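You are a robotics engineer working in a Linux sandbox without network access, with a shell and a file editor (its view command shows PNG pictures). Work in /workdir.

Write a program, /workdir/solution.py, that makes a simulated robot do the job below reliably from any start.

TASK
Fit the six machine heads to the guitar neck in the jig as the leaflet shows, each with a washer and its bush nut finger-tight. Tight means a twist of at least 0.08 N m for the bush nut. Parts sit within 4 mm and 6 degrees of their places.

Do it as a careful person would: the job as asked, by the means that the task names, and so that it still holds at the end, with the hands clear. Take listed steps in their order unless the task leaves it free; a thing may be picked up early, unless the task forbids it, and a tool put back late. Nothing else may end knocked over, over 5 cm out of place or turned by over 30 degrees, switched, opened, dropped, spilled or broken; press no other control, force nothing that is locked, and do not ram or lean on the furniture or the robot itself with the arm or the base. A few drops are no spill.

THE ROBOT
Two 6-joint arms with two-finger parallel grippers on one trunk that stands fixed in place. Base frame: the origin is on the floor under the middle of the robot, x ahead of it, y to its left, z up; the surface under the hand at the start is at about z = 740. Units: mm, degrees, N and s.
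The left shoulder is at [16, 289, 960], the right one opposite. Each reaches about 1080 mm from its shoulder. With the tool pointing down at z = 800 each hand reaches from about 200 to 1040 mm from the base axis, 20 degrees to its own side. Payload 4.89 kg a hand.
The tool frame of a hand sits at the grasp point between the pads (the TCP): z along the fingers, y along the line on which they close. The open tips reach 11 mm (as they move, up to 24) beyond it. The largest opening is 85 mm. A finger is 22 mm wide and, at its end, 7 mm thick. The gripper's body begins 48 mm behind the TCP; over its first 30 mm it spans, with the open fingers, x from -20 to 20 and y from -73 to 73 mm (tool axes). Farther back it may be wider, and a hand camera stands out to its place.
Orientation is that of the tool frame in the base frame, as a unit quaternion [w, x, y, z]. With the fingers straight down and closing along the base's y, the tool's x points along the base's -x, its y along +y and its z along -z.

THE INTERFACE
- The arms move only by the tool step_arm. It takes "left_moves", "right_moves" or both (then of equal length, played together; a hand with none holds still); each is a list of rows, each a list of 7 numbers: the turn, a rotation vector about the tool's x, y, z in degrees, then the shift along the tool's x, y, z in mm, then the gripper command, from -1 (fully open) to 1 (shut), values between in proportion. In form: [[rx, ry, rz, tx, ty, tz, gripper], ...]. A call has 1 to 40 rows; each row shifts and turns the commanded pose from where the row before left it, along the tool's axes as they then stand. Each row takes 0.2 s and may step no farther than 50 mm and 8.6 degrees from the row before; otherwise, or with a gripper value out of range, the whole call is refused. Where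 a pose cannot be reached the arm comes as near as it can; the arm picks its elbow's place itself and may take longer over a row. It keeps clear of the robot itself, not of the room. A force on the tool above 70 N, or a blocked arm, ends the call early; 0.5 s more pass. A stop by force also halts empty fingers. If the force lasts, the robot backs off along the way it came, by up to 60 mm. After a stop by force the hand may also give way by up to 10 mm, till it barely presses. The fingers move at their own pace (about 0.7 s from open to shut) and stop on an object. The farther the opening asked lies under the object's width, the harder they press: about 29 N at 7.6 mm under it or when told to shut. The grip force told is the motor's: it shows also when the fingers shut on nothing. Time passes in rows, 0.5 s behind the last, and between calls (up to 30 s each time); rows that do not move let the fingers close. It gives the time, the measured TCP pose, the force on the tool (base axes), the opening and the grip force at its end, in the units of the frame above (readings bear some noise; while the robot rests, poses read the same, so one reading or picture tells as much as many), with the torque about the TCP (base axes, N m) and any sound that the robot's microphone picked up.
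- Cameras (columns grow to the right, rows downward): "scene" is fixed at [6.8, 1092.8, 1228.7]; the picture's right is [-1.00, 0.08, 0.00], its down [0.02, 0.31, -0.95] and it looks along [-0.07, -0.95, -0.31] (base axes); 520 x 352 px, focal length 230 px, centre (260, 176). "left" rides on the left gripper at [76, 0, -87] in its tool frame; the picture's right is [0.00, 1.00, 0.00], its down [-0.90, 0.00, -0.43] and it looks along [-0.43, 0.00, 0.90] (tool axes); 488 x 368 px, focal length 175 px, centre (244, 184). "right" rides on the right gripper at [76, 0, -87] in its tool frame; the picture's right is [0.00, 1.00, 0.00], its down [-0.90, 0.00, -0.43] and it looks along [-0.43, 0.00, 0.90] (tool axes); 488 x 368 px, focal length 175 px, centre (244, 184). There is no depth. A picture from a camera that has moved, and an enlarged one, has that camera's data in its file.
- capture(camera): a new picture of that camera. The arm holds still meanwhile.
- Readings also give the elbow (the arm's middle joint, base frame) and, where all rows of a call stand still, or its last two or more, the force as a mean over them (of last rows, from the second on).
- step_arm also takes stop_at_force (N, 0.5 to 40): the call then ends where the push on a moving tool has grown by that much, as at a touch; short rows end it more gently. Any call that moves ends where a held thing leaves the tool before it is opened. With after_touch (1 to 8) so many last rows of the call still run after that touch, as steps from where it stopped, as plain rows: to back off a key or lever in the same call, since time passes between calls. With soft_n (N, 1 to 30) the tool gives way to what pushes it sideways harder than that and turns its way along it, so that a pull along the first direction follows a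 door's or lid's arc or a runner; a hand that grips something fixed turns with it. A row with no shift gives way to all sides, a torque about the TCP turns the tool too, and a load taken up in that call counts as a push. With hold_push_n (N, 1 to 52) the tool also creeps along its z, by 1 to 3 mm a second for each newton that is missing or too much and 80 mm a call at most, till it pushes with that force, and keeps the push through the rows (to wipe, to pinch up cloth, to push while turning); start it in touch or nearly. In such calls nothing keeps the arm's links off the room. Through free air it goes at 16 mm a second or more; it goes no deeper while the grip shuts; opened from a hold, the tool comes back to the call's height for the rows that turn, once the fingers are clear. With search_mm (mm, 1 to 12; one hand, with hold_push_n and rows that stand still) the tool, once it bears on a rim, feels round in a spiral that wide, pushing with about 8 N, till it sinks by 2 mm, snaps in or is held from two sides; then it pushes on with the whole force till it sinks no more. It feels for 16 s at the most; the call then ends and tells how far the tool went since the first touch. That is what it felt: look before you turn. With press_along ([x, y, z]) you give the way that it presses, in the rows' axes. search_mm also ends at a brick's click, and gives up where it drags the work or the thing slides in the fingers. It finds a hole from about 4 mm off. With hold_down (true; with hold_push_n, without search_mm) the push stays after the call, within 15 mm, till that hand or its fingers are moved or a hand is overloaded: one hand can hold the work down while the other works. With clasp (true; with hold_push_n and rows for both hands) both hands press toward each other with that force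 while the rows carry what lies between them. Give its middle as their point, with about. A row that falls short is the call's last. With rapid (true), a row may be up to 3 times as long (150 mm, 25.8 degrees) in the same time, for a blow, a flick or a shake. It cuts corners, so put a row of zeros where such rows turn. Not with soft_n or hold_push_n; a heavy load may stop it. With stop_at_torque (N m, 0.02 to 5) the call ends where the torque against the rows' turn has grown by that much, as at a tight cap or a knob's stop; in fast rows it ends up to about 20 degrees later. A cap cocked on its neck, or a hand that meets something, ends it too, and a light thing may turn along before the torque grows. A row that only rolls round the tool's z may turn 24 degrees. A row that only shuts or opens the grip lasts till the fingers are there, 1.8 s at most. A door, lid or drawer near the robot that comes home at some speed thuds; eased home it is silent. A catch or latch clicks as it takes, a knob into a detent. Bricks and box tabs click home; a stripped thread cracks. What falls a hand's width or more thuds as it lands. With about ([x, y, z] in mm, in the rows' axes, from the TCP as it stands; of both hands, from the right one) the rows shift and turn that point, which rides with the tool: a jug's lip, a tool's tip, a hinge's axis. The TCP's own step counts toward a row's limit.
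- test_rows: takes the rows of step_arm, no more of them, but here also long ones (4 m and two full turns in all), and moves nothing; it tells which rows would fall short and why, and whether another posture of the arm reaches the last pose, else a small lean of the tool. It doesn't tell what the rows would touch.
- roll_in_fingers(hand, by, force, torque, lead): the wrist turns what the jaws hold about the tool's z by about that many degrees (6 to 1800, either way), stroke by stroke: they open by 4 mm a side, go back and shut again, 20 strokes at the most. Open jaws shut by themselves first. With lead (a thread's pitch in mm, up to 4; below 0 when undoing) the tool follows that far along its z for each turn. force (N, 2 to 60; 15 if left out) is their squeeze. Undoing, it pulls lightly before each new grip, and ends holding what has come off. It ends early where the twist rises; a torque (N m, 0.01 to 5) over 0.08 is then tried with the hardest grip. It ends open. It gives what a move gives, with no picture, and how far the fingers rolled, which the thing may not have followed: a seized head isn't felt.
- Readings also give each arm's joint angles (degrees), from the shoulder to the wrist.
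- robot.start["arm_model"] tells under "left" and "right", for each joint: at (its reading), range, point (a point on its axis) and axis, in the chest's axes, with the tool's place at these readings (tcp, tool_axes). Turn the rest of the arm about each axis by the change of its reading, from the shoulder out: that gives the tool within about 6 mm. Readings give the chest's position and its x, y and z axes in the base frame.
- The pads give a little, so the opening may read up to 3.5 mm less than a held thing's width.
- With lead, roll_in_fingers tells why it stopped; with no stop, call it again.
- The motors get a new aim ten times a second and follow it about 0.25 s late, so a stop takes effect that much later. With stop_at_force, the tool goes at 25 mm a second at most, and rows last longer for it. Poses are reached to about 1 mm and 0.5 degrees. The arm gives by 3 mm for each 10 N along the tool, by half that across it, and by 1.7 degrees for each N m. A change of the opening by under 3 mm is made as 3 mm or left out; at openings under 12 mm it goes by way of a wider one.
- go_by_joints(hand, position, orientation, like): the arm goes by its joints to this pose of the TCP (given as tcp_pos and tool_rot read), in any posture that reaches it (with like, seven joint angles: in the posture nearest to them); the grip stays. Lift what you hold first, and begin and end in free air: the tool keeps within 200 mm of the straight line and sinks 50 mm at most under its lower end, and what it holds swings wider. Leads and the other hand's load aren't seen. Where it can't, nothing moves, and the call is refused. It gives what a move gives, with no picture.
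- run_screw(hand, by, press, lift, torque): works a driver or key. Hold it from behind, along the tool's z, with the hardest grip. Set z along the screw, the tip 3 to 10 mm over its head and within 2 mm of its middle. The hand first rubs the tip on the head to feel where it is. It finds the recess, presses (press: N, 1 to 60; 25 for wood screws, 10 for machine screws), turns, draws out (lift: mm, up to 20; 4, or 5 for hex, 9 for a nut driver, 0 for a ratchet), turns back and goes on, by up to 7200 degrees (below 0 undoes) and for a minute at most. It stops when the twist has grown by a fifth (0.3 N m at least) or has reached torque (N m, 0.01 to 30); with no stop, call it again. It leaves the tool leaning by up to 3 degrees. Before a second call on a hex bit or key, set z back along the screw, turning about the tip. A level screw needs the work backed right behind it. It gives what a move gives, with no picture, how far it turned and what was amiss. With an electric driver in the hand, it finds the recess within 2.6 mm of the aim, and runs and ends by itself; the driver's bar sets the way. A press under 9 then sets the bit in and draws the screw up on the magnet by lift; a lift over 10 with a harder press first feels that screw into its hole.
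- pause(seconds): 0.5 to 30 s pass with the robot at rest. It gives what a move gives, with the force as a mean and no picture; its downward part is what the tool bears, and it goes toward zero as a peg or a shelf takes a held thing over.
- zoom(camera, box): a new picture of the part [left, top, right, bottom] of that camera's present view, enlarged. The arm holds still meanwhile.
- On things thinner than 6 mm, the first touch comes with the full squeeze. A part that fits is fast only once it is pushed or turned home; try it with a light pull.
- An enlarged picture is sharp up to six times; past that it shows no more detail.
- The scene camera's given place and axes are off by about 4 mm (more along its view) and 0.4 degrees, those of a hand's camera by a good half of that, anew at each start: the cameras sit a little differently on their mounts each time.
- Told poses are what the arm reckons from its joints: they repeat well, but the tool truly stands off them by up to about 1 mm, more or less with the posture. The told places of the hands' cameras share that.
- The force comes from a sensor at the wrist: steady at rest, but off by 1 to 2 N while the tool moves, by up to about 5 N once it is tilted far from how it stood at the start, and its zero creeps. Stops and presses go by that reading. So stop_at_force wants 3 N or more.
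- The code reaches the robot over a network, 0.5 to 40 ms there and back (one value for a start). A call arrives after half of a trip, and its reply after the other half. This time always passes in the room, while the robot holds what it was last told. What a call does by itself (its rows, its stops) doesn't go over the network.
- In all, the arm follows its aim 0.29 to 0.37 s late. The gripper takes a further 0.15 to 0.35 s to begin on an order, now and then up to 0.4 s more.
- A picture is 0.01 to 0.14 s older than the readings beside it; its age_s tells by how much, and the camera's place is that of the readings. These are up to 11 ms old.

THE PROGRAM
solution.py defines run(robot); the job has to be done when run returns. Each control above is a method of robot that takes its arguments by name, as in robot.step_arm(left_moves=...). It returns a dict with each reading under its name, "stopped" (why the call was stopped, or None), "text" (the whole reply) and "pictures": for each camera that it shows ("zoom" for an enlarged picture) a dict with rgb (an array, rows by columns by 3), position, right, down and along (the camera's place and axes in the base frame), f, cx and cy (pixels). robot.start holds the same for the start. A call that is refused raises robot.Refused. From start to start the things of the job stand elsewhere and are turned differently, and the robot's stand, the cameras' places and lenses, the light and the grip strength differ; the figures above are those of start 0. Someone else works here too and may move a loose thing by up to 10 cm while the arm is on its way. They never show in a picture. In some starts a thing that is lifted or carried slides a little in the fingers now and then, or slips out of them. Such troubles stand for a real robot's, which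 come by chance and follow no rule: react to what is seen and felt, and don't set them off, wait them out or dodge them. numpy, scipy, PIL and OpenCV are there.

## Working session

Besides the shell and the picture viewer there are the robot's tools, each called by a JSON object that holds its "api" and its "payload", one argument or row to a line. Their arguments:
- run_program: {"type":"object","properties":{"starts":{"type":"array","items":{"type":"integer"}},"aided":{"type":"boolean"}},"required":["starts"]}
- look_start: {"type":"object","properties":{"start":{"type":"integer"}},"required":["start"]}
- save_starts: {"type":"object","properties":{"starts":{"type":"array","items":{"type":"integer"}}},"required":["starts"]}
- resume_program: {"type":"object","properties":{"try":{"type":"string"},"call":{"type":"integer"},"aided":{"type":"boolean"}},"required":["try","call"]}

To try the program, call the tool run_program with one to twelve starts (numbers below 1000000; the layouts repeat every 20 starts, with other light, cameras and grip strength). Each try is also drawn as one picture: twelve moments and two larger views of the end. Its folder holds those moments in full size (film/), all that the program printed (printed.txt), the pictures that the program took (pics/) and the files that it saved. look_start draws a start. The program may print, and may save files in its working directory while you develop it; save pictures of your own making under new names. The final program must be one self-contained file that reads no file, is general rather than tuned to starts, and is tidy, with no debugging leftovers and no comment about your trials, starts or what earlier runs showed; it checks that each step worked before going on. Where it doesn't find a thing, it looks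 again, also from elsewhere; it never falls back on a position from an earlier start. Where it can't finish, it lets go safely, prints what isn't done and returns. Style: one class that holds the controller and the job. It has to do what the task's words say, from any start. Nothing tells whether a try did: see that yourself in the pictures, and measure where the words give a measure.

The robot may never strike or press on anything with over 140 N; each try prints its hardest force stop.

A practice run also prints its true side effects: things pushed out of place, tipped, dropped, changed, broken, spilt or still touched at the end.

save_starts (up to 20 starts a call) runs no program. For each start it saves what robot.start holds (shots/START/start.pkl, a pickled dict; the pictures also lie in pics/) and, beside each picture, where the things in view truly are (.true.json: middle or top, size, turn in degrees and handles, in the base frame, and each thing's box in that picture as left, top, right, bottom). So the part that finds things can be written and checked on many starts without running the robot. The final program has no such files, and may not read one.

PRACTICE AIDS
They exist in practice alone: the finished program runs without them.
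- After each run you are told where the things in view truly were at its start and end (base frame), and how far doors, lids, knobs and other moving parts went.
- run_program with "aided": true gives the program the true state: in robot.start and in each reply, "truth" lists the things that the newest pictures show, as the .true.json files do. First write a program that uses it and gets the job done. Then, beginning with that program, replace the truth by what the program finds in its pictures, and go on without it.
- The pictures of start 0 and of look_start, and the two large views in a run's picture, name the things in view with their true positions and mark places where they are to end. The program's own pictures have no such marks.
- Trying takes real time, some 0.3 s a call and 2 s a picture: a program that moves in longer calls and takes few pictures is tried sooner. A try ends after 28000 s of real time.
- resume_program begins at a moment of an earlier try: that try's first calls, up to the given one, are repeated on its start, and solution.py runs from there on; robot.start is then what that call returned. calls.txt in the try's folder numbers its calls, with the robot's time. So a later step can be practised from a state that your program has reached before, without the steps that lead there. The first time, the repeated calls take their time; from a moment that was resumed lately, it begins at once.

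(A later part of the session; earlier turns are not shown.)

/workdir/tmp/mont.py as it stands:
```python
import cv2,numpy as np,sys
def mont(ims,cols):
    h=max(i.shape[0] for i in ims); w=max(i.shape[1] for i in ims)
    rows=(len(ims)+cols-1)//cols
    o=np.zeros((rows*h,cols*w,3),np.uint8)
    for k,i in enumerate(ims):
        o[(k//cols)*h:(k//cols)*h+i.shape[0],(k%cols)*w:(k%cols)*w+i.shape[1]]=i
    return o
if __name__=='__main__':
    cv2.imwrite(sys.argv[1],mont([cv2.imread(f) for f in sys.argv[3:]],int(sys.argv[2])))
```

View /workdir/tmp/m0.png

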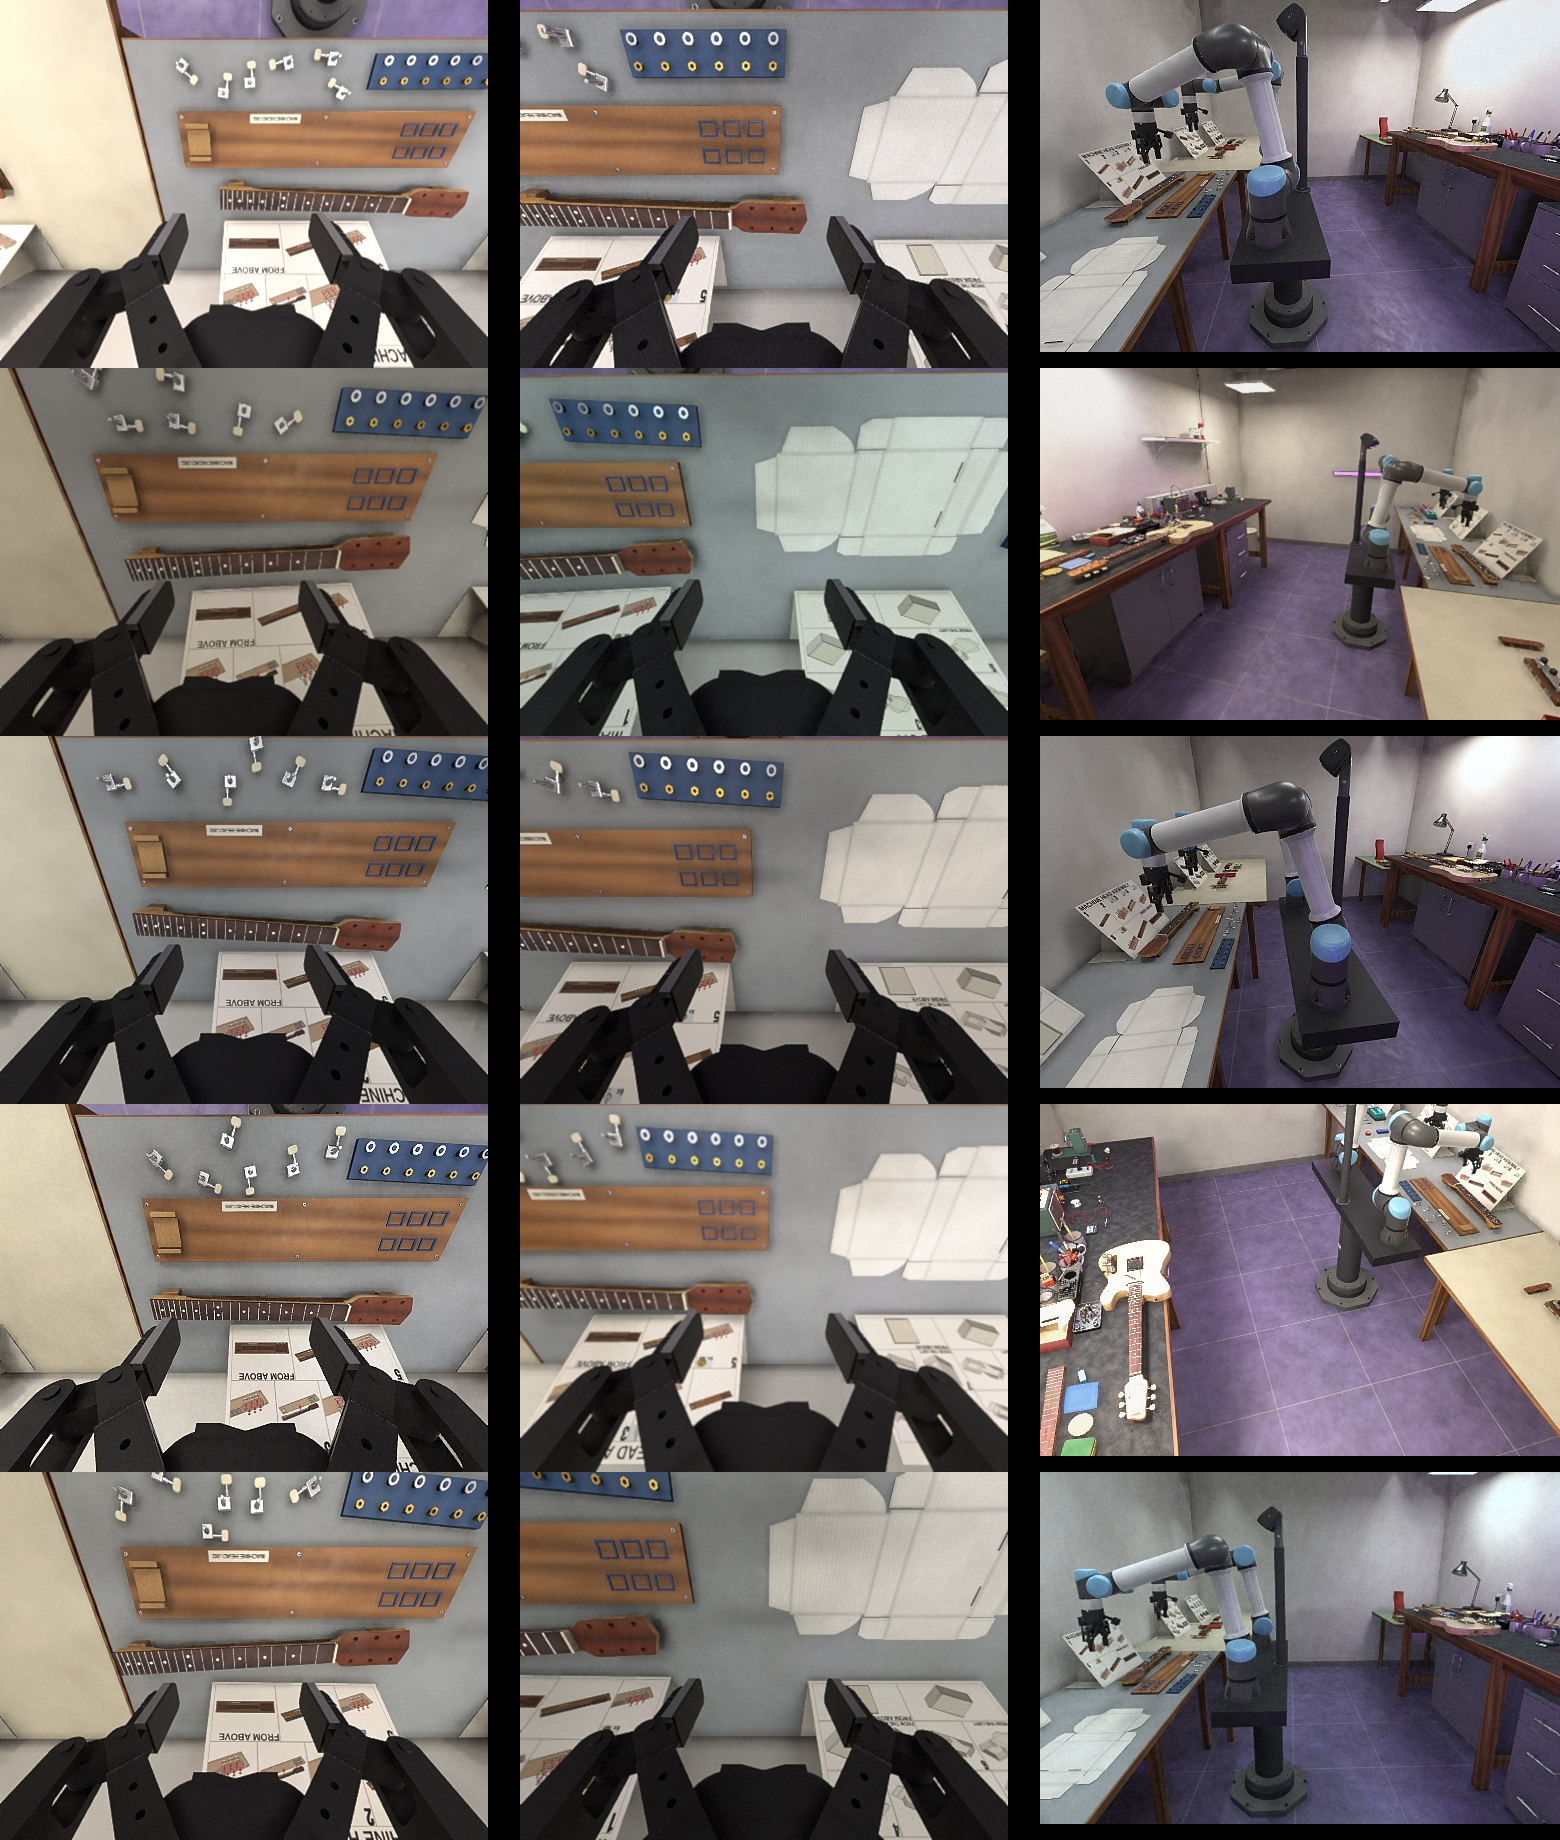

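View /workdir/tmp/m1.png

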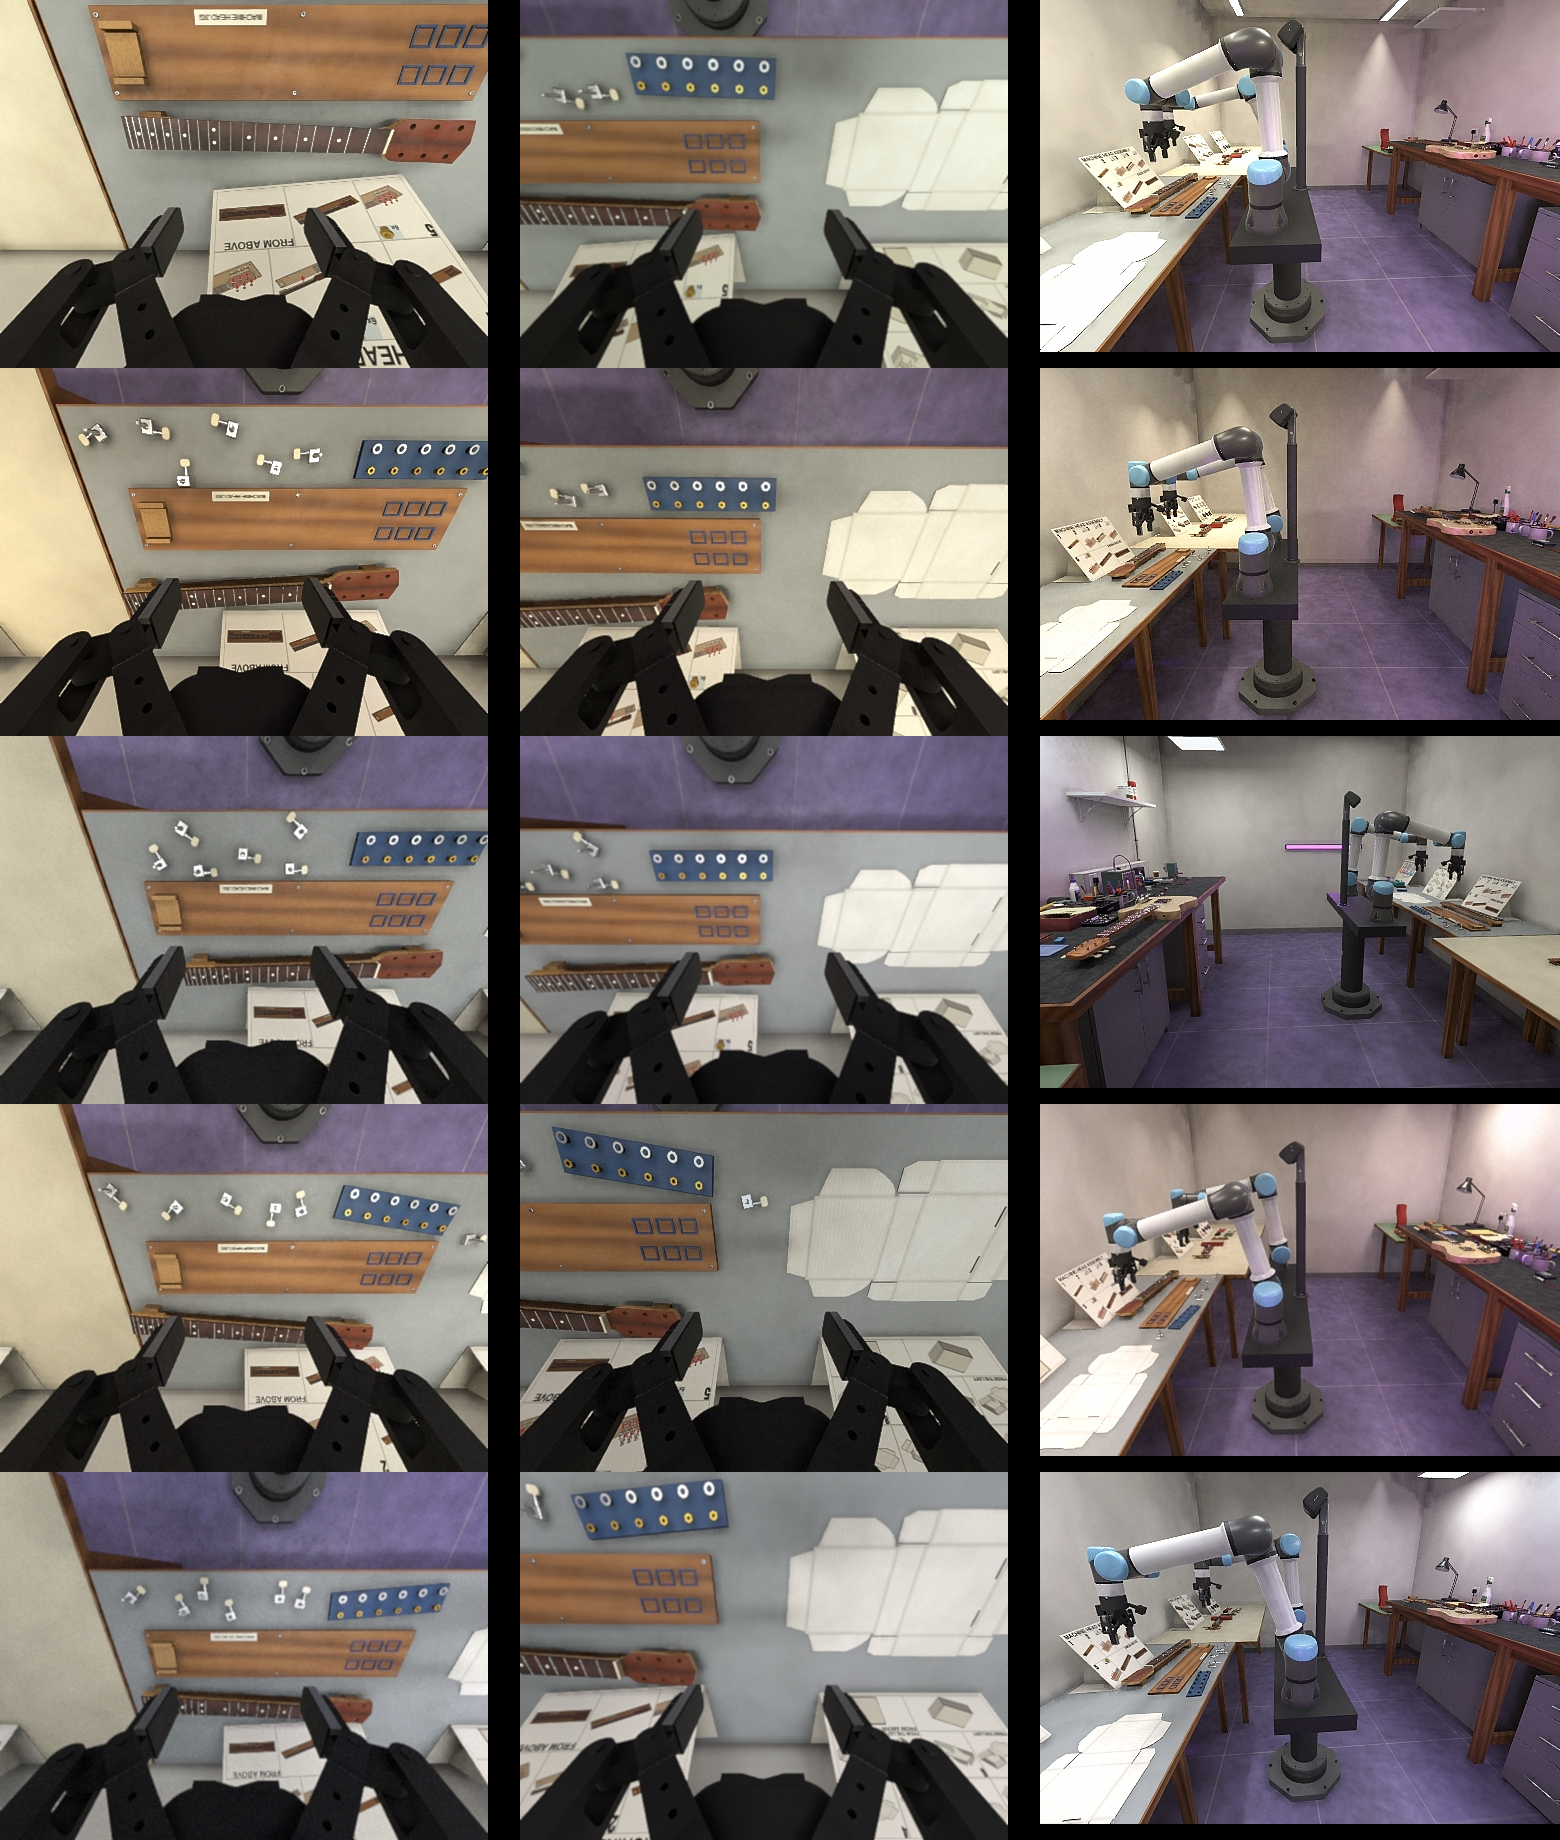

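```bash
cd /workdir; python3 -c "
import json,pickle
for s in range(20):
    d=pickle.load(open(f'shots/{s}/start.pkl','rb'))
    T=json.load(open(f'shots/{s}/pics/000_scene.true.json'))['things']
    print(s,'L',d['left_tcp_pos'],'R',d['right_tcp_pos'],d['chest position'], [round(d['pictures'][c]['f'],1) for c in ('left','right','scene')])
    for n in ('guitar neck','machine head','washer','bush nut'):
        print('   ',n,[ (*[int(x) for x in t['centre']],int(t['yaw'])) for t in T if t['name']==n], set(tuple(t['size']) for t in T if t['name']==n))
"
```

```text
0 L [548.9, 113.7, 1003.0] R [538.0, -355.6, 1073.6] [-0.1, 0.1, 960.0] [175.1, 175.1, 229.8]
    guitar neck [(692, -105, 779, -92)] {(625.0, 80.0, 27.0)}
    machine head [(386, -199, 759, 177), (440, -165, 759, 153), (397, -285, 759, -164), (409, -471, 759, -40), (415, -347, 759, 95), (434, -399, 759, 82)] {(27.0, 47.0, 38.0)}
    washer [(392, 129, 757, -90), (392, 87, 757, -90), (392, 45, 757, -90), (392, 3, 757, -90), (392, -39, 757, -90), (392, -81, 757, -90)] {(15.0, 15.0, 1.0)}
    bush nut [(426, 129, 753, -90), (426, 87, 753, -90), (426, 45, 753, -90)] {(11.0, 13.0, 10.0)}
1 L [569.4, 410.3, 1039.6] R [582.8, -126.6, 1041.6] [-0.3, 0.0, 959.9] [175.1, 175.1, 262.0]
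    guitar neck [(694, -66, 779, -87)] {(625.0, 80.0, 27.0)}
    machine head [(435, -230, 759, -9), (430, -124, 759, -101), (432, -42, 759, 38), (435, -324, 759, 5), (376, -239, 759, 170), (367, -366, 759, 54)] {(27.0, 47.0, 38.0)}
    washer [(409, 274, 757, -93), (407, 232, 757, -93), (405, 190, 757, -93), (403, 148, 757, -93), (401, 106, 757, -93), (400, 64, 757, -93)] {(15.0, 15.0, 1.0)}
    bush nut [(443, 272, 753, -93), (441, 230, 753, -93), (439, 188, 753, -93)] {(11.0, 13.0, 10.0)}
2 L [619.0, 120.6, 1029.0] R [631.0, -320.4, 1054.9] [0.1, 0.0, 960.1] [175.1, 175.1, 227.3]
    guitar neck [(759, -256, 779, -94)] {(625.0, 80.0, 27.0)}
    machine head [(474, -156, 759, -5), (454, -233, 759, 67), (430, -298, 759, -76), (482, -347, 759, -91), (455, -455, 759, 129), (470, -551, 759, 10)] {(27.0, 47.0, 38.0)}
    washer [(448, 131, 757, -93), (445, 89, 757, -93), (443, 47, 757, -93), (441, 6, 757, -93), (438, -36, 757, -93), (436, -78, 757, -93)] {(15.0, 15.0, 1.0)}
    bush nut [(482, 129, 753, -93), (479, 87, 753, -93), (477, 46, 753, -93)] {(11.0, 13.0, 10.0)}
3 L [590.3, 185.7, 1069.6] R [566.4, -249.6, 1061.0] [-0.3, 0.1, 960.0] [175.1, 175.1, 409.1]
    guitar neck [(724, -155, 779, -91)] {(625.0, 80.0, 27.0)}
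    machine head [(395, -88, 759, 85), (422, -161, 759, 108), (452, -238, 759, -79), (380, -274, 759, 70), (456, -316, 759, -21), (428, -404, 759, -42)] {(27.0, 47.0, 38.0)}
    washer [(412, 181, 757, -93), (410, 139, 757, -93), (408, 97, 757, -93), (406, 55, 757, -93), (404, 13, 757, -93), (402, -29, 757, -93)] {(15.0, 15.0, 1.0)}
    bush nut [(446, 180, 753, -93), (444, 138, 753, -93), (442, 96, 753, -93)] {(11.0, 13.0, 10.0)}
4 L [628.8, 383.0, 1013.4] R [598.8, -184.9, 1034.4] [-0.0, -0.1, 960.0] [175.1, 175.1, 309.0]
    guitar neck [(685, -140, 779, -87)] {(625.0, 80.0, 27.0)}
    machine head [(405, -80, 759, -147), (460, -231, 759, 0), (411, -158, 759, 93), (387, -303, 759, -19), (423, -381, 759, -111), (407, -212, 759, 92)] {(27.0, 47.0, 38.0)}
    washer [(401, 179, 757, -94), (398, 137, 757, -94), (395, 95, 757, -94), (392, 54, 757, -94), (389, 12, 757, -94)] {(15.0, 15.0, 1.0)}
    bush nut [(439, 218, 753, -94), (435, 177, 753, -94), (432, 135, 753, -94), (429, 93, 753, -94)] {(11.0, 13.0, 10.0)}
5 L [523.0, 202.8, 1013.2] R [685.3, -218.8, 1015.4] [-0.1, 0.1, 960.2] [175.1, 175.1, 222.5]
    guitar neck [(674, -115, 779, -92)] {(625.0, 80.0, 27.0)}
    machine head [(444, -149, 759, -13), (435, -83, 759, 4)] {(27.0, 47.0, 38.0)}
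    washer [(397, 204, 757, -92), (396, 162, 757, -92), (395, 120, 757, -92), (393, 78, 757, -92), (392, 36, 757, -92), (391, -6, 757, -92)] {(15.0, 15.0, 1.0)}
    bush nut [(431, 203, 753, -92), (430, 161, 753, -92), (429, 119, 753, -92), (427, 77, 753, -92), (426, 35, 753, -92), (425, -7, 753, -92)] {(11.0, 13.0, 10.0)}
6 L [565.0, 255.0, 1014.4] R [623.6, -185.8, 1015.5] [-0.1, 0.1, 960.0] [175.1, 175.1, 300.7]
    guitar neck [(808, -144, 779, -86)] {(625.0, 80.0, 27.0)}
    machine head [(528, -72, 759, -174), (543, -138, 759, 166), (484, -216, 759, 165), (500, -443, 759, -151), (488, -333, 759, -6), (556, -295, 759, 89)] {(27.0, 47.0, 38.0)}
    washer [(519, 256, 757, -90), (519, 214, 757, -90), (518, 172, 757, -90), (518, 130, 757, -90), (518, 88, 757, -90), (518, 46, 757, -90)] {(15.0, 15.0, 1.0)}
    bush nut [(553, 256, 753, -90), (553, 214, 753, -90), (552, 172, 753, -90)] {(11.0, 13.0, 10.0)}
7 L [539.7, 152.4, 1039.2] R [569.6, -291.0, 1030.1] [-0.1, -0.0, 960.0] [175.1, 175.1, 316.3]
    guitar neck [(794, -129, 779, -87)] {(625.0, 80.0, 27.0)}
    machine head [(480, -198, 759, 141), (557, -188, 759, 6), (561, -373, 759, 6), (531, -283, 759, -6), (492, -400, 759, -35), (535, -467, 759, 118)] {(27.0, 47.0, 38.0)}
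    washer [(503, 152, 757, -90), (503, 110, 757, -90), (504, 68, 757, -90), (504, 26, 757, -90), (504, -16, 757, -90), (504, -58, 757, -90)] {(15.0, 15.0, 1.0)}
    bush nut [(537, 152, 753, -90), (537, 110, 753, -90), (538, 68, 753, -90)] {(11.0, 13.0, 10.0)}
8 L [658.9, 340.2, 1014.6] R [586.2, -187.5, 1055.0] [-0.0, 0.0, 960.0] [175.1, 175.1, 307.1]
    guitar neck [(807, -156, 779, -95)] {(625.0, 80.0, 27.0)}
    machine head [(578, 326, 759, 12), (508, -73, 759, 109), (529, -125, 759, -93), (508, -212, 759, -28), (495, -443, 759, -48), (522, -336, 759, -137)] {(27.0, 47.0, 38.0)}
    washer [(521, 236, 757, -98), (515, 195, 757, -98), (509, 153, 757, -98), (502, 112, 757, -98), (496, 70, 757, -98), (490, 29, 757, -98)] {(15.0, 15.0, 1.0)}
    bush nut [(555, 231, 753, -98), (548, 190, 753, -98), (542, 148, 753, -98)] {(11.0, 13.0, 10.0)}
9 L [689.9, 343.7, 1028.5] R [534.4, -169.5, 1064.0] [0.2, 0.0, 960.0] [175.1, 175.1, 237.8]
    guitar neck [(793, -120, 779, -94)] {(625.0, 80.0, 27.0)}
    machine head [(508, -38, 759, 80), (536, -199, 759, 107), (497, -86, 759, 92), (525, -306, 759, 116), (491, -254, 759, 89), (501, -403, 759, 44)] {(27.0, 47.0, 38.0)}
    washer [(493, 257, 757, -85), (497, 215, 757, -85), (500, 173, 757, -85), (504, 132, 757, -85), (507, 90, 757, -85), (510, 48, 757, -85)] {(15.0, 15.0, 1.0)}
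    bush nut [(527, 260, 753, -85), (531, 218, 753, -85), (534, 176, 753, -85)] {(11.0, 13.0, 10.0)}
10 L [541.0, 145.2, 999.9] R [592.0, -342.3, 1056.6] [-0.2, 0.2, 960.0] [175.1, 175.1, 388.8]
    guitar neck [(727, -206, 779, -92)] {(625.0, 80.0, 27.0)}
    machine head [(456, -202, 759, 82), (433, -443, 759, 108), (493, -264, 759, 157), (427, -353, 759, -147), (496, -376, 759, 28), (472, -523, 759, 38)] {(27.0, 47.0, 38.0)}
    washer [(459, 140, 757, -91), (458, 98, 757, -91), (457, 56, 757, -91), (456, 14, 757, -91), (455, -28, 757, -91), (454, -70, 757, -91)] {(15.0, 15.0, 1.0)}
    bush nut [(492, 97, 753, -91), (491, 55, 753, -91), (490, 13, 753, -91)] {(11.0, 13.0, 10.0)}
11 L [673.5, 402.0, 1061.5] R [641.2, -85.3, 995.9] [0.0, 0.1, 960.0] [175.1, 175.1, 245.3]
    guitar neck [(793, 51, 779, -85)] {(625.0, 80.0, 27.0)}
    machine head [(469, -17, 759, 11), (505, -93, 759, -139), (477, -311, 759, 177), (534, -12, 759, -70), (532, -302, 759, 89), (555, -203, 759, -143)] {(27.0, 47.0, 38.0)}
    washer [(518, 292, 757, -98), (512, 251, 757, -98), (506, 209, 757, -98), (500, 168, 757, -98), (494, 126, 757, -98), (488, 84, 757, -98)] {(15.0, 15.0, 1.0)}
    bush nut [(552, 288, 753, -98), (546, 246, 753, -98), (540, 204, 753, -98)] {(11.0, 13.0, 10.0)}
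12 L [676.7, 196.2, 1000.4] R [554.1, -347.1, 1059.7] [0.1, -0.1, 960.0] [175.1, 175.1, 290.1]
    guitar neck [(740, -253, 779, -91)] {(625.0, 80.0, 27.0)}
    machine head [(480, -122, 759, 72), (443, -196, 759, 94), (488, -242, 759, 86), (454, -303, 759, 101), (453, -367, 759, -111), (451, -464, 759, 150)] {(27.0, 47.0, 38.0)}
    washer [(458, 107, 757, -98), (453, 66, 757, -98), (447, 24, 757, -98), (442, -17, 757, -98), (436, -59, 757, -98)] {(15.0, 15.0, 1.0)}
    bush nut [(498, 145, 753, -98), (492, 103, 753, -98), (487, 61, 753, -98), (481, 20, 753, -98)] {(11.0, 13.0, 10.0)}
13 L [589.3, 512.2, 1086.7] R [595.4, -135.2, 1047.4] [-0.1, 0.1, 959.9] [175.1, 175.1, 318.9]
    guitar neck [(685, 15, 779, -92)] {(625.0, 80.0, 27.0)}
    machine head [(440, -31, 759, -147), (429, -90, 759, 94), (430, -195, 759, 84), (435, -263, 759, 119), (411, -343, 759, 40)] {(27.0, 47.0, 38.0)}
    washer [(417, 337, 757, -98), (412, 295, 757, -98), (406, 254, 757, -98), (401, 212, 757, -98), (395, 170, 757, -98), (390, 129, 757, -98)] {(15.0, 15.0, 1.0)}
    bush nut [(451, 333, 753, -98), (446, 291, 753, -98), (440, 249, 753, -98), (434, 208, 753, -98)] {(11.0, 13.0, 10.0)}
14 L [684.7, 292.4, 1006.5] R [599.0, -247.4, 997.8] [0.0, -0.0, 960.0] [175.1, 175.1, 318.2]
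    guitar neck [(809, -167, 779, -89)] {(625.0, 80.0, 27.0)}
    machine head [(523, -106, 759, 90), (530, -216, 759, 95), (479, -288, 759, -144), (555, -347, 759, 48), (516, -453, 759, 68), (494, -387, 759, 14)] {(27.0, 47.0, 38.0)}
    washer [(520, 160, 757, -94), (517, 118, 757, -94), (514, 76, 757, -94), (511, 34, 757, -94), (508, -8, 757, -94), (505, -49, 757, -94)] {(15.0, 15.0, 1.0)}
    bush nut [(554, 158, 753, -94), (551, 116, 753, -94), (548, 74, 753, -94)] {(11.0, 13.0, 10.0)}
15 L [669.7, 341.2, 1091.4] R [554.3, -83.8, 1055.7] [-0.1, -0.1, 960.0] [175.1, 175.1, 305.9]
    guitar neck [(864, -98, 779, -87)] {(625.0, 80.0, 27.0)}
    machine head [(563, 23, 759, -110), (521, -74, 759, -170), (591, -82, 759, 88), (554, -204, 759, 108), (586, -400, 759, 178), (558, -295, 759, -6)] {(27.0, 47.0, 38.0)}
    washer [(565, 312, 757, -98), (559, 270, 757, -98), (553, 229, 757, -98), (547, 187, 757, -98), (542, 146, 757, -98), (536, 104, 757, -98)] {(15.0, 15.0, 1.0)}
    bush nut [(598, 307, 753, -98), (593, 266, 753, -98), (587, 224, 753, -98)] {(11.0, 13.0, 10.0)}
16 L [528.3, 280.6, 1029.9] R [585.5, -271.9, 1071.1] [-0.0, -0.1, 960.1] [175.1, 175.1, 304.1]
    guitar neck [(781, -99, 779, -90)] {(625.0, 80.0, 27.0)}
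    machine head [(478, -79, 759, 71), (486, -157, 759, 99), (499, -299, 759, 144), (431, -290, 759, 66), (448, -427, 759, 166), (504, -383, 759, -5)] {(27.0, 47.0, 38.0)}
    washer [(459, 196, 757, -94), (456, 154, 757, -94), (453, 112, 757, -94), (450, 70, 757, -94), (447, 28, 757, -94), (444, -14, 757, -94)] {(15.0, 15.0, 1.0)}
    bush nut [(493, 193, 753, -94), (490, 151, 753, -94), (487, 109, 753, -94)] {(11.0, 13.0, 10.0)}
17 L [577.2, 332.0, 1089.0] R [603.8, -185.7, 1024.7] [-0.1, 0.2, 960.0] [175.1, 175.1, 308.7]
    guitar neck [(673, -232, 779, -92)] {(625.0, 80.0, 27.0)}
    machine head [(403, -67, 759, -103), (413, -251, 759, -101), (424, -435, 759, 134), (401, -161, 759, 36), (396, -303, 759, 85), (397, -357, 759, 79)] {(27.0, 47.0, 38.0)}
    washer [(419, 242, 757, -94), (416, 200, 757, -94), (412, 159, 757, -94), (409, 117, 757, -94), (406, 75, 757, -94), (403, 33, 757, -94)] {(15.0, 15.0, 1.0)}
    bush nut [(450, 198, 753, -94), (446, 156, 753, -94), (443, 114, 753, -94)] {(11.0, 13.0, 10.0)}
18 L [480.9, 287.6, 1088.6] R [661.0, -193.9, 999.1] [-0.1, -0.1, 959.9] [175.1, 175.1, 307.1]
    guitar neck [(692, -111, 779, -91)] {(625.0, 80.0, 27.0)}
    machine head [(422, -32, 759, 106), (426, -88, 759, 90), (422, -144, 759, -56), (382, -247, 759, -143), (444, -272, 759, -25)] {(27.0, 47.0, 38.0)}
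    washer [(407, 200, 757, -87), (409, 158, 757, -87), (412, 116, 757, -87), (414, 74, 757, -87), (416, 32, 757, -87)] {(15.0, 15.0, 1.0)}
    bush nut [] set()
19 L [511.0, 231.2, 1000.6] R [593.8, -285.1, 1059.2] [0.1, -0.1, 959.8] [175.1, 175.1, 287.2]
    guitar neck [(670, -6, 779, -90)] {(625.0, 80.0, 27.0)}
    machine head [(406, -87, 759, 104), (441, -145, 759, 89), (427, -196, 759, 94), (423, -269, 759, 80), (410, -471, 759, -70), (405, -395, 759, -151)] {(27.0, 47.0, 38.0)}
    washer [(409, 197, 757, -93), (407, 155, 757, -93), (405, 113, 757, -93), (403, 71, 757, -93), (401, 29, 757, -93), (399, -13, 757, -93)] {(15.0, 15.0, 1.0)}
    bush nut [(441, 154, 753, -93), (439, 112, 753, -93), (437, 70, 753, -93)] {(11.0, 13.0, 10.0)}
```

```bash
cd /workdir; mkdir -p dev; cat > dev/lib.py <<'E'
import numpy as np, cv2, pickle
from scipy.spatial.transform import Rotation as Rot

DOWN = np.diag([-1.0, 1.0, -1.0])
def rz(d): return Rot.from_euler('z', d, degrees=True).as_matrix()
def ry(d): return Rot.from_euler('y', d, degrees=True).as_matrix()
def rx(d): return Rot.from_euler('x', d, degrees=True).as_matrix()

class Dev:
    def __init__(s, robot):
        s.r = robot; s.last = robot.start; s.n = 0
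        s.g = {h: 1 - 2 * min(85, robot.start[h + '_gripper_width']) / 85 for h in ('left', 'right')}
    def pose(s, h):
        q = s.last[h + '_tool_rot']
        return np.array(s.last[h + '_tcp_pos'], float), Rot.from_quat([q[1], q[2], q[3], q[0]]).as_matrix()
    def rows(s, h, p, R=None, g=None, step=45, ang=8):
        p0, R0 = s.pose(h)
        if R is None: R = R0
        if g is None: g = s.g[h]
        s.g[h] = g
        rv = Rot.from_matrix(R0.T @ R).as_rotvec(degrees=True)
        d = np.array(p, float) - p0
        n = max(1, int(np.ceil(np.linalg.norm(d) / step)), int(np.ceil(np.linalg.norm(rv) / ang)))
        out = []; Rc = R0
        for i in range(n):
            out.append([*(rv / n), *(Rc.T @ d / n), g])
            Rc = Rc @ Rot.from_rotvec(rv / n, degrees=True).as_matrix()
        return [[float(x) for x in r] for r in out]
    def step(s, h, rows, **k):
        s.last = s.r.step_arm(**{h + '_moves': rows}, **k); return s.last
    def move(s, h, p, R=None, g=None, step=45, ang=8, **k):
        rows = s.rows(h, p, R, g, step, ang)
        for i in range(0, len(rows), 40): s.step(h, rows[i:i + 40], **k)
        pp, RR = s.pose(h)
        print('move', h, np.round(p, 1), 'err', np.round(pp - p, 2), 'ang', None if R is None else np.round(Rot.from_matrix(RR @ R.T).as_rotvec(degrees=True), 2),
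              'F', s.last[h + '_ft_force'], 'w', s.last[h + '_gripper_width'], s.last['stopped'], 't', s.last['time'], list(s.last.get('pictures', {})))
        return s.last
    def cap(s, h, name):
        r = s.r.capture(camera=h); p = r['pictures'][h]
        pickle.dump((p, s.pose(h) if h != 'scene' else None), open(name + '.pkl', 'wb')); return p
    def zoom(s, h, box, name):
        r = s.r.zoom(camera=h, box=[int(b) for b in box]); p = r['pictures']['zoom']
        pickle.dump((p, s.pose(h) if h != 'scene' else None), open(name + '.pkl', 'wb')); return p
E
cat > dev/e1.py <<'E'
def run(robot):
    d = Dev(robot)
    d.move('right', [680, -120, 1020], ry(-28) @ DOWN)
    print(d.last['text'])
    p = d.cap('right', 'leaf')
    d.zoom('right', [120, 40, 368, 230], 'leafz')
    d.move('right', [700, -120, 1030], ry(-42) @ DOWN)
    p = d.cap('right', 'leaf2')
    p = d.zoom('right', [120, 40, 368, 230], 'leafz2')
    print({k: (v if k != 'rgb' else v.shape) for k, v in p.items()})
    d.move('right', [480, -380, 860], DOWN)
    d.cap('right', 'heads')
    d.zoom('right', [150, 60, 350, 210], 'headsz')
    d.move('left', [580, 60, 850], DOWN)
    d.cap('left', 'nests')
    d.zoom('left', [150, 60, 350, 210], 'nestsz')
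    d.move('left', [450, 60, 830], DOWN)
    d.cap('left', 'tray')
    d.zoom('left', [150, 60, 350, 210], 'trayz')
E
cat dev/lib.py dev/e1.py > solution.py
```

```text
(no output)
```

{"api": "run_program", "payload": {
  "starts": [0],
  "aided": true
}}

```text
start 0: the program ran to its end; ended at 9 s after 15 calls; force stops 0; side effects: none; picture: runs/002_start0/film.png
truly, at the start (base frame, mm): guitar neck middle [692.0, -105.0, 779.0], turned -92.0 degrees; machine head middle [386.0, -199.0, 759.0], turned 177.0 degrees; washer middle [392.0, 129.0, 757.0], turned -90.0 degrees; machine head middle [440.0, -165.0, 759.0], turned 153.0 degrees; washer middle [392.0, 87.0, 757.0], turned -90.0 degrees; machine head middle [397.0, -285.0, 759.0], turned -164.0 degrees; washer middle [392.0, 45.0, 757.0], turned -90.0 degrees; machine head middle [409.0, -471.0, 759.0], turned -40.0 degrees; washer middle [392.0, 3.0, 757.0], turned -90.0 degrees; machine head middle [415.0, -347.0, 759.0], turned 95.0 degrees; washer middle [392.0, -39.0, 757.0], turned -90.0 degrees; machine head middle [434.0, -399.0, 759.0], turned 82.0 degrees; washer middle [392.0, -81.0, 757.0], turned -90.0 degrees; bush nut middle [426.0, 129.0, 753.0], turned -90.0 degrees; bush nut middle [426.0, 87.0, 753.0], turned -90.0 degrees; bush nut middle [426.0, 45.0, 753.0], turned -90.0 degrees
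truly, at the end (base frame, mm): guitar neck middle [692.0, -105.0, 779.0], turned -92.0 degrees; machine head middle [386.0, -199.0, 759.0], turned 177.0 degrees; washer middle [392.0, 129.0, 757.0], turned -90.0 degrees; machine head middle [440.0, -165.0, 759.0], turned 153.0 degrees; washer middle [392.0, 87.0, 757.0], turned -90.0 degrees; machine head middle [397.0, -285.0, 759.0], turned -164.0 degrees; washer middle [392.0, 45.0, 757.0], turned -90.0 degrees; machine head middle [409.0, -471.0, 759.0], turned -40.0 degrees; washer middle [392.0, 3.0, 757.0], turned -90.0 degrees; machine head middle [415.0, -347.0, 759.0], turned 95.0 degrees; washer middle [392.0, -39.0, 757.0], turned -90.0 degrees; machine head middle [434.0, -399.0, 759.0], turned 82.0 degrees; washer middle [392.0, -81.0, 757.0], turned -90.0 degrees; bush nut middle [426.0, 129.0, 753.0], turned -90.0 degrees; bush nut middle [426.0, 87.0, 753.0], turned -90.0 degrees; bush nut middle [426.0, 45.0, 753.0], turned -90.0 degrees
truly, parts that move: white parts box lid flap turns from 90 (shut) to 0 (open) degrees: 0 at the start, 0 to 0 on the way, 0 at the end; white parts box lid turns from 90 (shut) to 0 (open) degrees: 0 at the start, 0 to 0 on the way, 0 at the end; white parts box left lid wing turns from 90 (shut) to 0 (open) degrees: 0 at the start, 0 to 0 on the way, 0 at the end; white parts box right lid wing turns from 90 (shut) to 0 (open) degrees: 0 at the start, 0 to 0 on the way, 0 at the end
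move right [ 680 -120 1020] err [-0.6 -0.5  0.1] ang [-0.25  0.34 -0.42] F [-1.7, 0.2, -0.5] w 85.1 None t 2.0 []
time: 2.0
left_tcp_pos: [548.7, 113.7, 1003.0]
left_tool_rot: [0.0, 0.0, 1.0, 0.0]
left_ft_force: [-0.2, 0.0, 0.0]
left_torque: [-0.01, -0.01, 0.0]
left_gripper_width: 85.1
left_gripper_force: 0.0
left_joint angles: [18.6, 12.4, 0.0, 96.9, 109.4, 90.0, 18.7]
left_elbow: [144.0, 384.0, 1374.9]
right_tcp_pos: [679.4, -120.5, 1020.1]
right_tool_rot: [0.239, 0.003, 0.971, -0.003]
right_ft_force: [-1.7, 0.2, -0.5]
right_torque: [0.0, -0.31, -0.01]
right_gripper_width: 85.1
right_gripper_force: 0.0
right_joint angles: [17.6, 18.3, 0.0, 98.0, 142.7, 98.4, 15.9]
right_elbow: [184.9, -373.0, 1363.1]
right joints allow a turn about the tool's z of: [160.0, -190.0]
chest position: [-0.2, -0.0, 960.0]
chest axes: [[1.0, 0.0001, 0.0001], [-0.0001, 1.0, 0.0001], [-0.0001, -0.0001, 1.0]]
move right [ 700 -120 1030] err [ 0.8 -0.2  0. ] ang [ 0.45 -0.31  0.42] F [-2.5, 1.2, -0.4] w 85.1 None t 3.2 []
{'position': array([ 586.5, -120.7, 1042.7]), 'right': array([-0.0075,  1.    ,  0.0068]), 'down': array([ 0.3785, -0.0035,  0.9256]), 'along': array([ 0.9255,  0.0096, -0.3785]), 'f': 339.1, 'cx': 244.0, 'cy': 278.9, 'age_s': 0.022, 'rgb': (368, 488, 3)}
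move right [ 480 -380  860] err [-1.   0.6  0.7] ang [ 0.23 -0.11  0.  ] F [0.6, 1.0, 0.2] w 85.1 None t 5.7 []
move left [580  60 850] err [-0.3  0.5  0.3] ang [0.11 0.11 0.  ] F [0.1, 0.0, 0.9] w 85.1 None t 7.2 []
move left [450  60 830] err [ 0.2 -0.4 -0.2] ang [ 0.   -0.23  0.11] F [-0.1, 0.1, 0.0] w 85.1 None t 8.5 []
```

```bash
cd /workdir; ls -R runs/002_start0; cat runs/002_start0/calls.txt | cut -c1-200
```

```text
runs/002_start0:
calls.txt
film
film.png
heads.pkl
headsz.pkl
leaf.pkl
leaf2.pkl
leafz.pkl
leafz2.pkl
nests.pkl
nestsz.pkl
pics
printed.txt
solution.py
tray.pkl
trayz.pkl

runs/002_start0/film:
00_0s.png
01_0s.png
02_0s.png
03_6s.png
04_6s.png
05_6s.png
06_6s.png
07_6s.png
08_6s.png
09_9s.png
10_9s.png
11_9s.png

runs/002_start0/pics:
000_left.json
000_left.png
000_right.json
000_right.png
000_scene.json
000_scene.png
002_right.json
002_right.png
003_zoom.json
003_zoom.png
005_right.json
005_right.png
006_zoom.json
006_zoom.png
009_right.json
009_right.png
010_zoom.json
010_zoom.png
012_left.json
012_left.png
013_zoom.json
013_zoom.png
015_left.json
015_left.png
016_zoom.json
016_zoom.png
1 2.0 s step_arm
2 2.0 s capture
3 2.1 s zoom
4 3.2 s step_arm
5 3.3 s capture
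6 3.3 s zoom
7 5.7 s step_arm
8 5.7 s capture
9 5.8 s zoom
10 7.2 s step_arm
11 7.2 s capture
12 7.2 s zoom
13 8.5 s step_arm
14 8.5 s capture
15 8.5 s zoom
```

View /workdir/runs/002_start0/film.png

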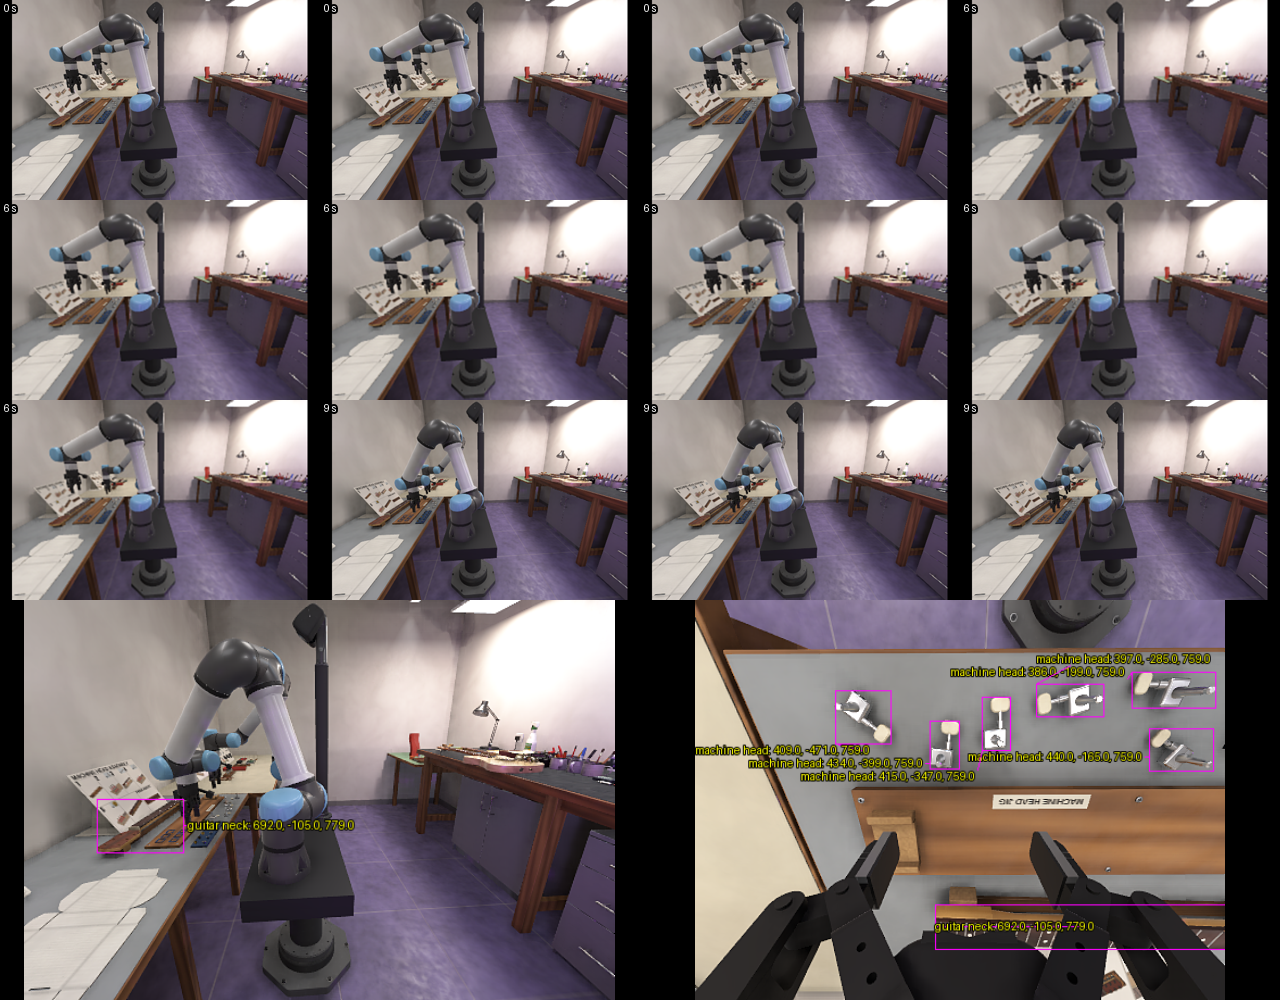

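```bash
cd /workdir; P=runs/002_start0/pics; python3 tmp/mont.py tmp/a.png 4 $P/002_right.png $P/003_zoom.png $P/005_right.png $P/006_zoom.png $P/009_right.png $P/010_zoom.png $P/012_left.png $P/013_zoom.png $P/015_left.png $P/016_zoom.png; python3 -c "
import cv2
a=cv2.imread('tmp/a.png'); cv2.imwrite('tmp/a.png',a[::-1,::-1])"
```

```text
(no output)
```

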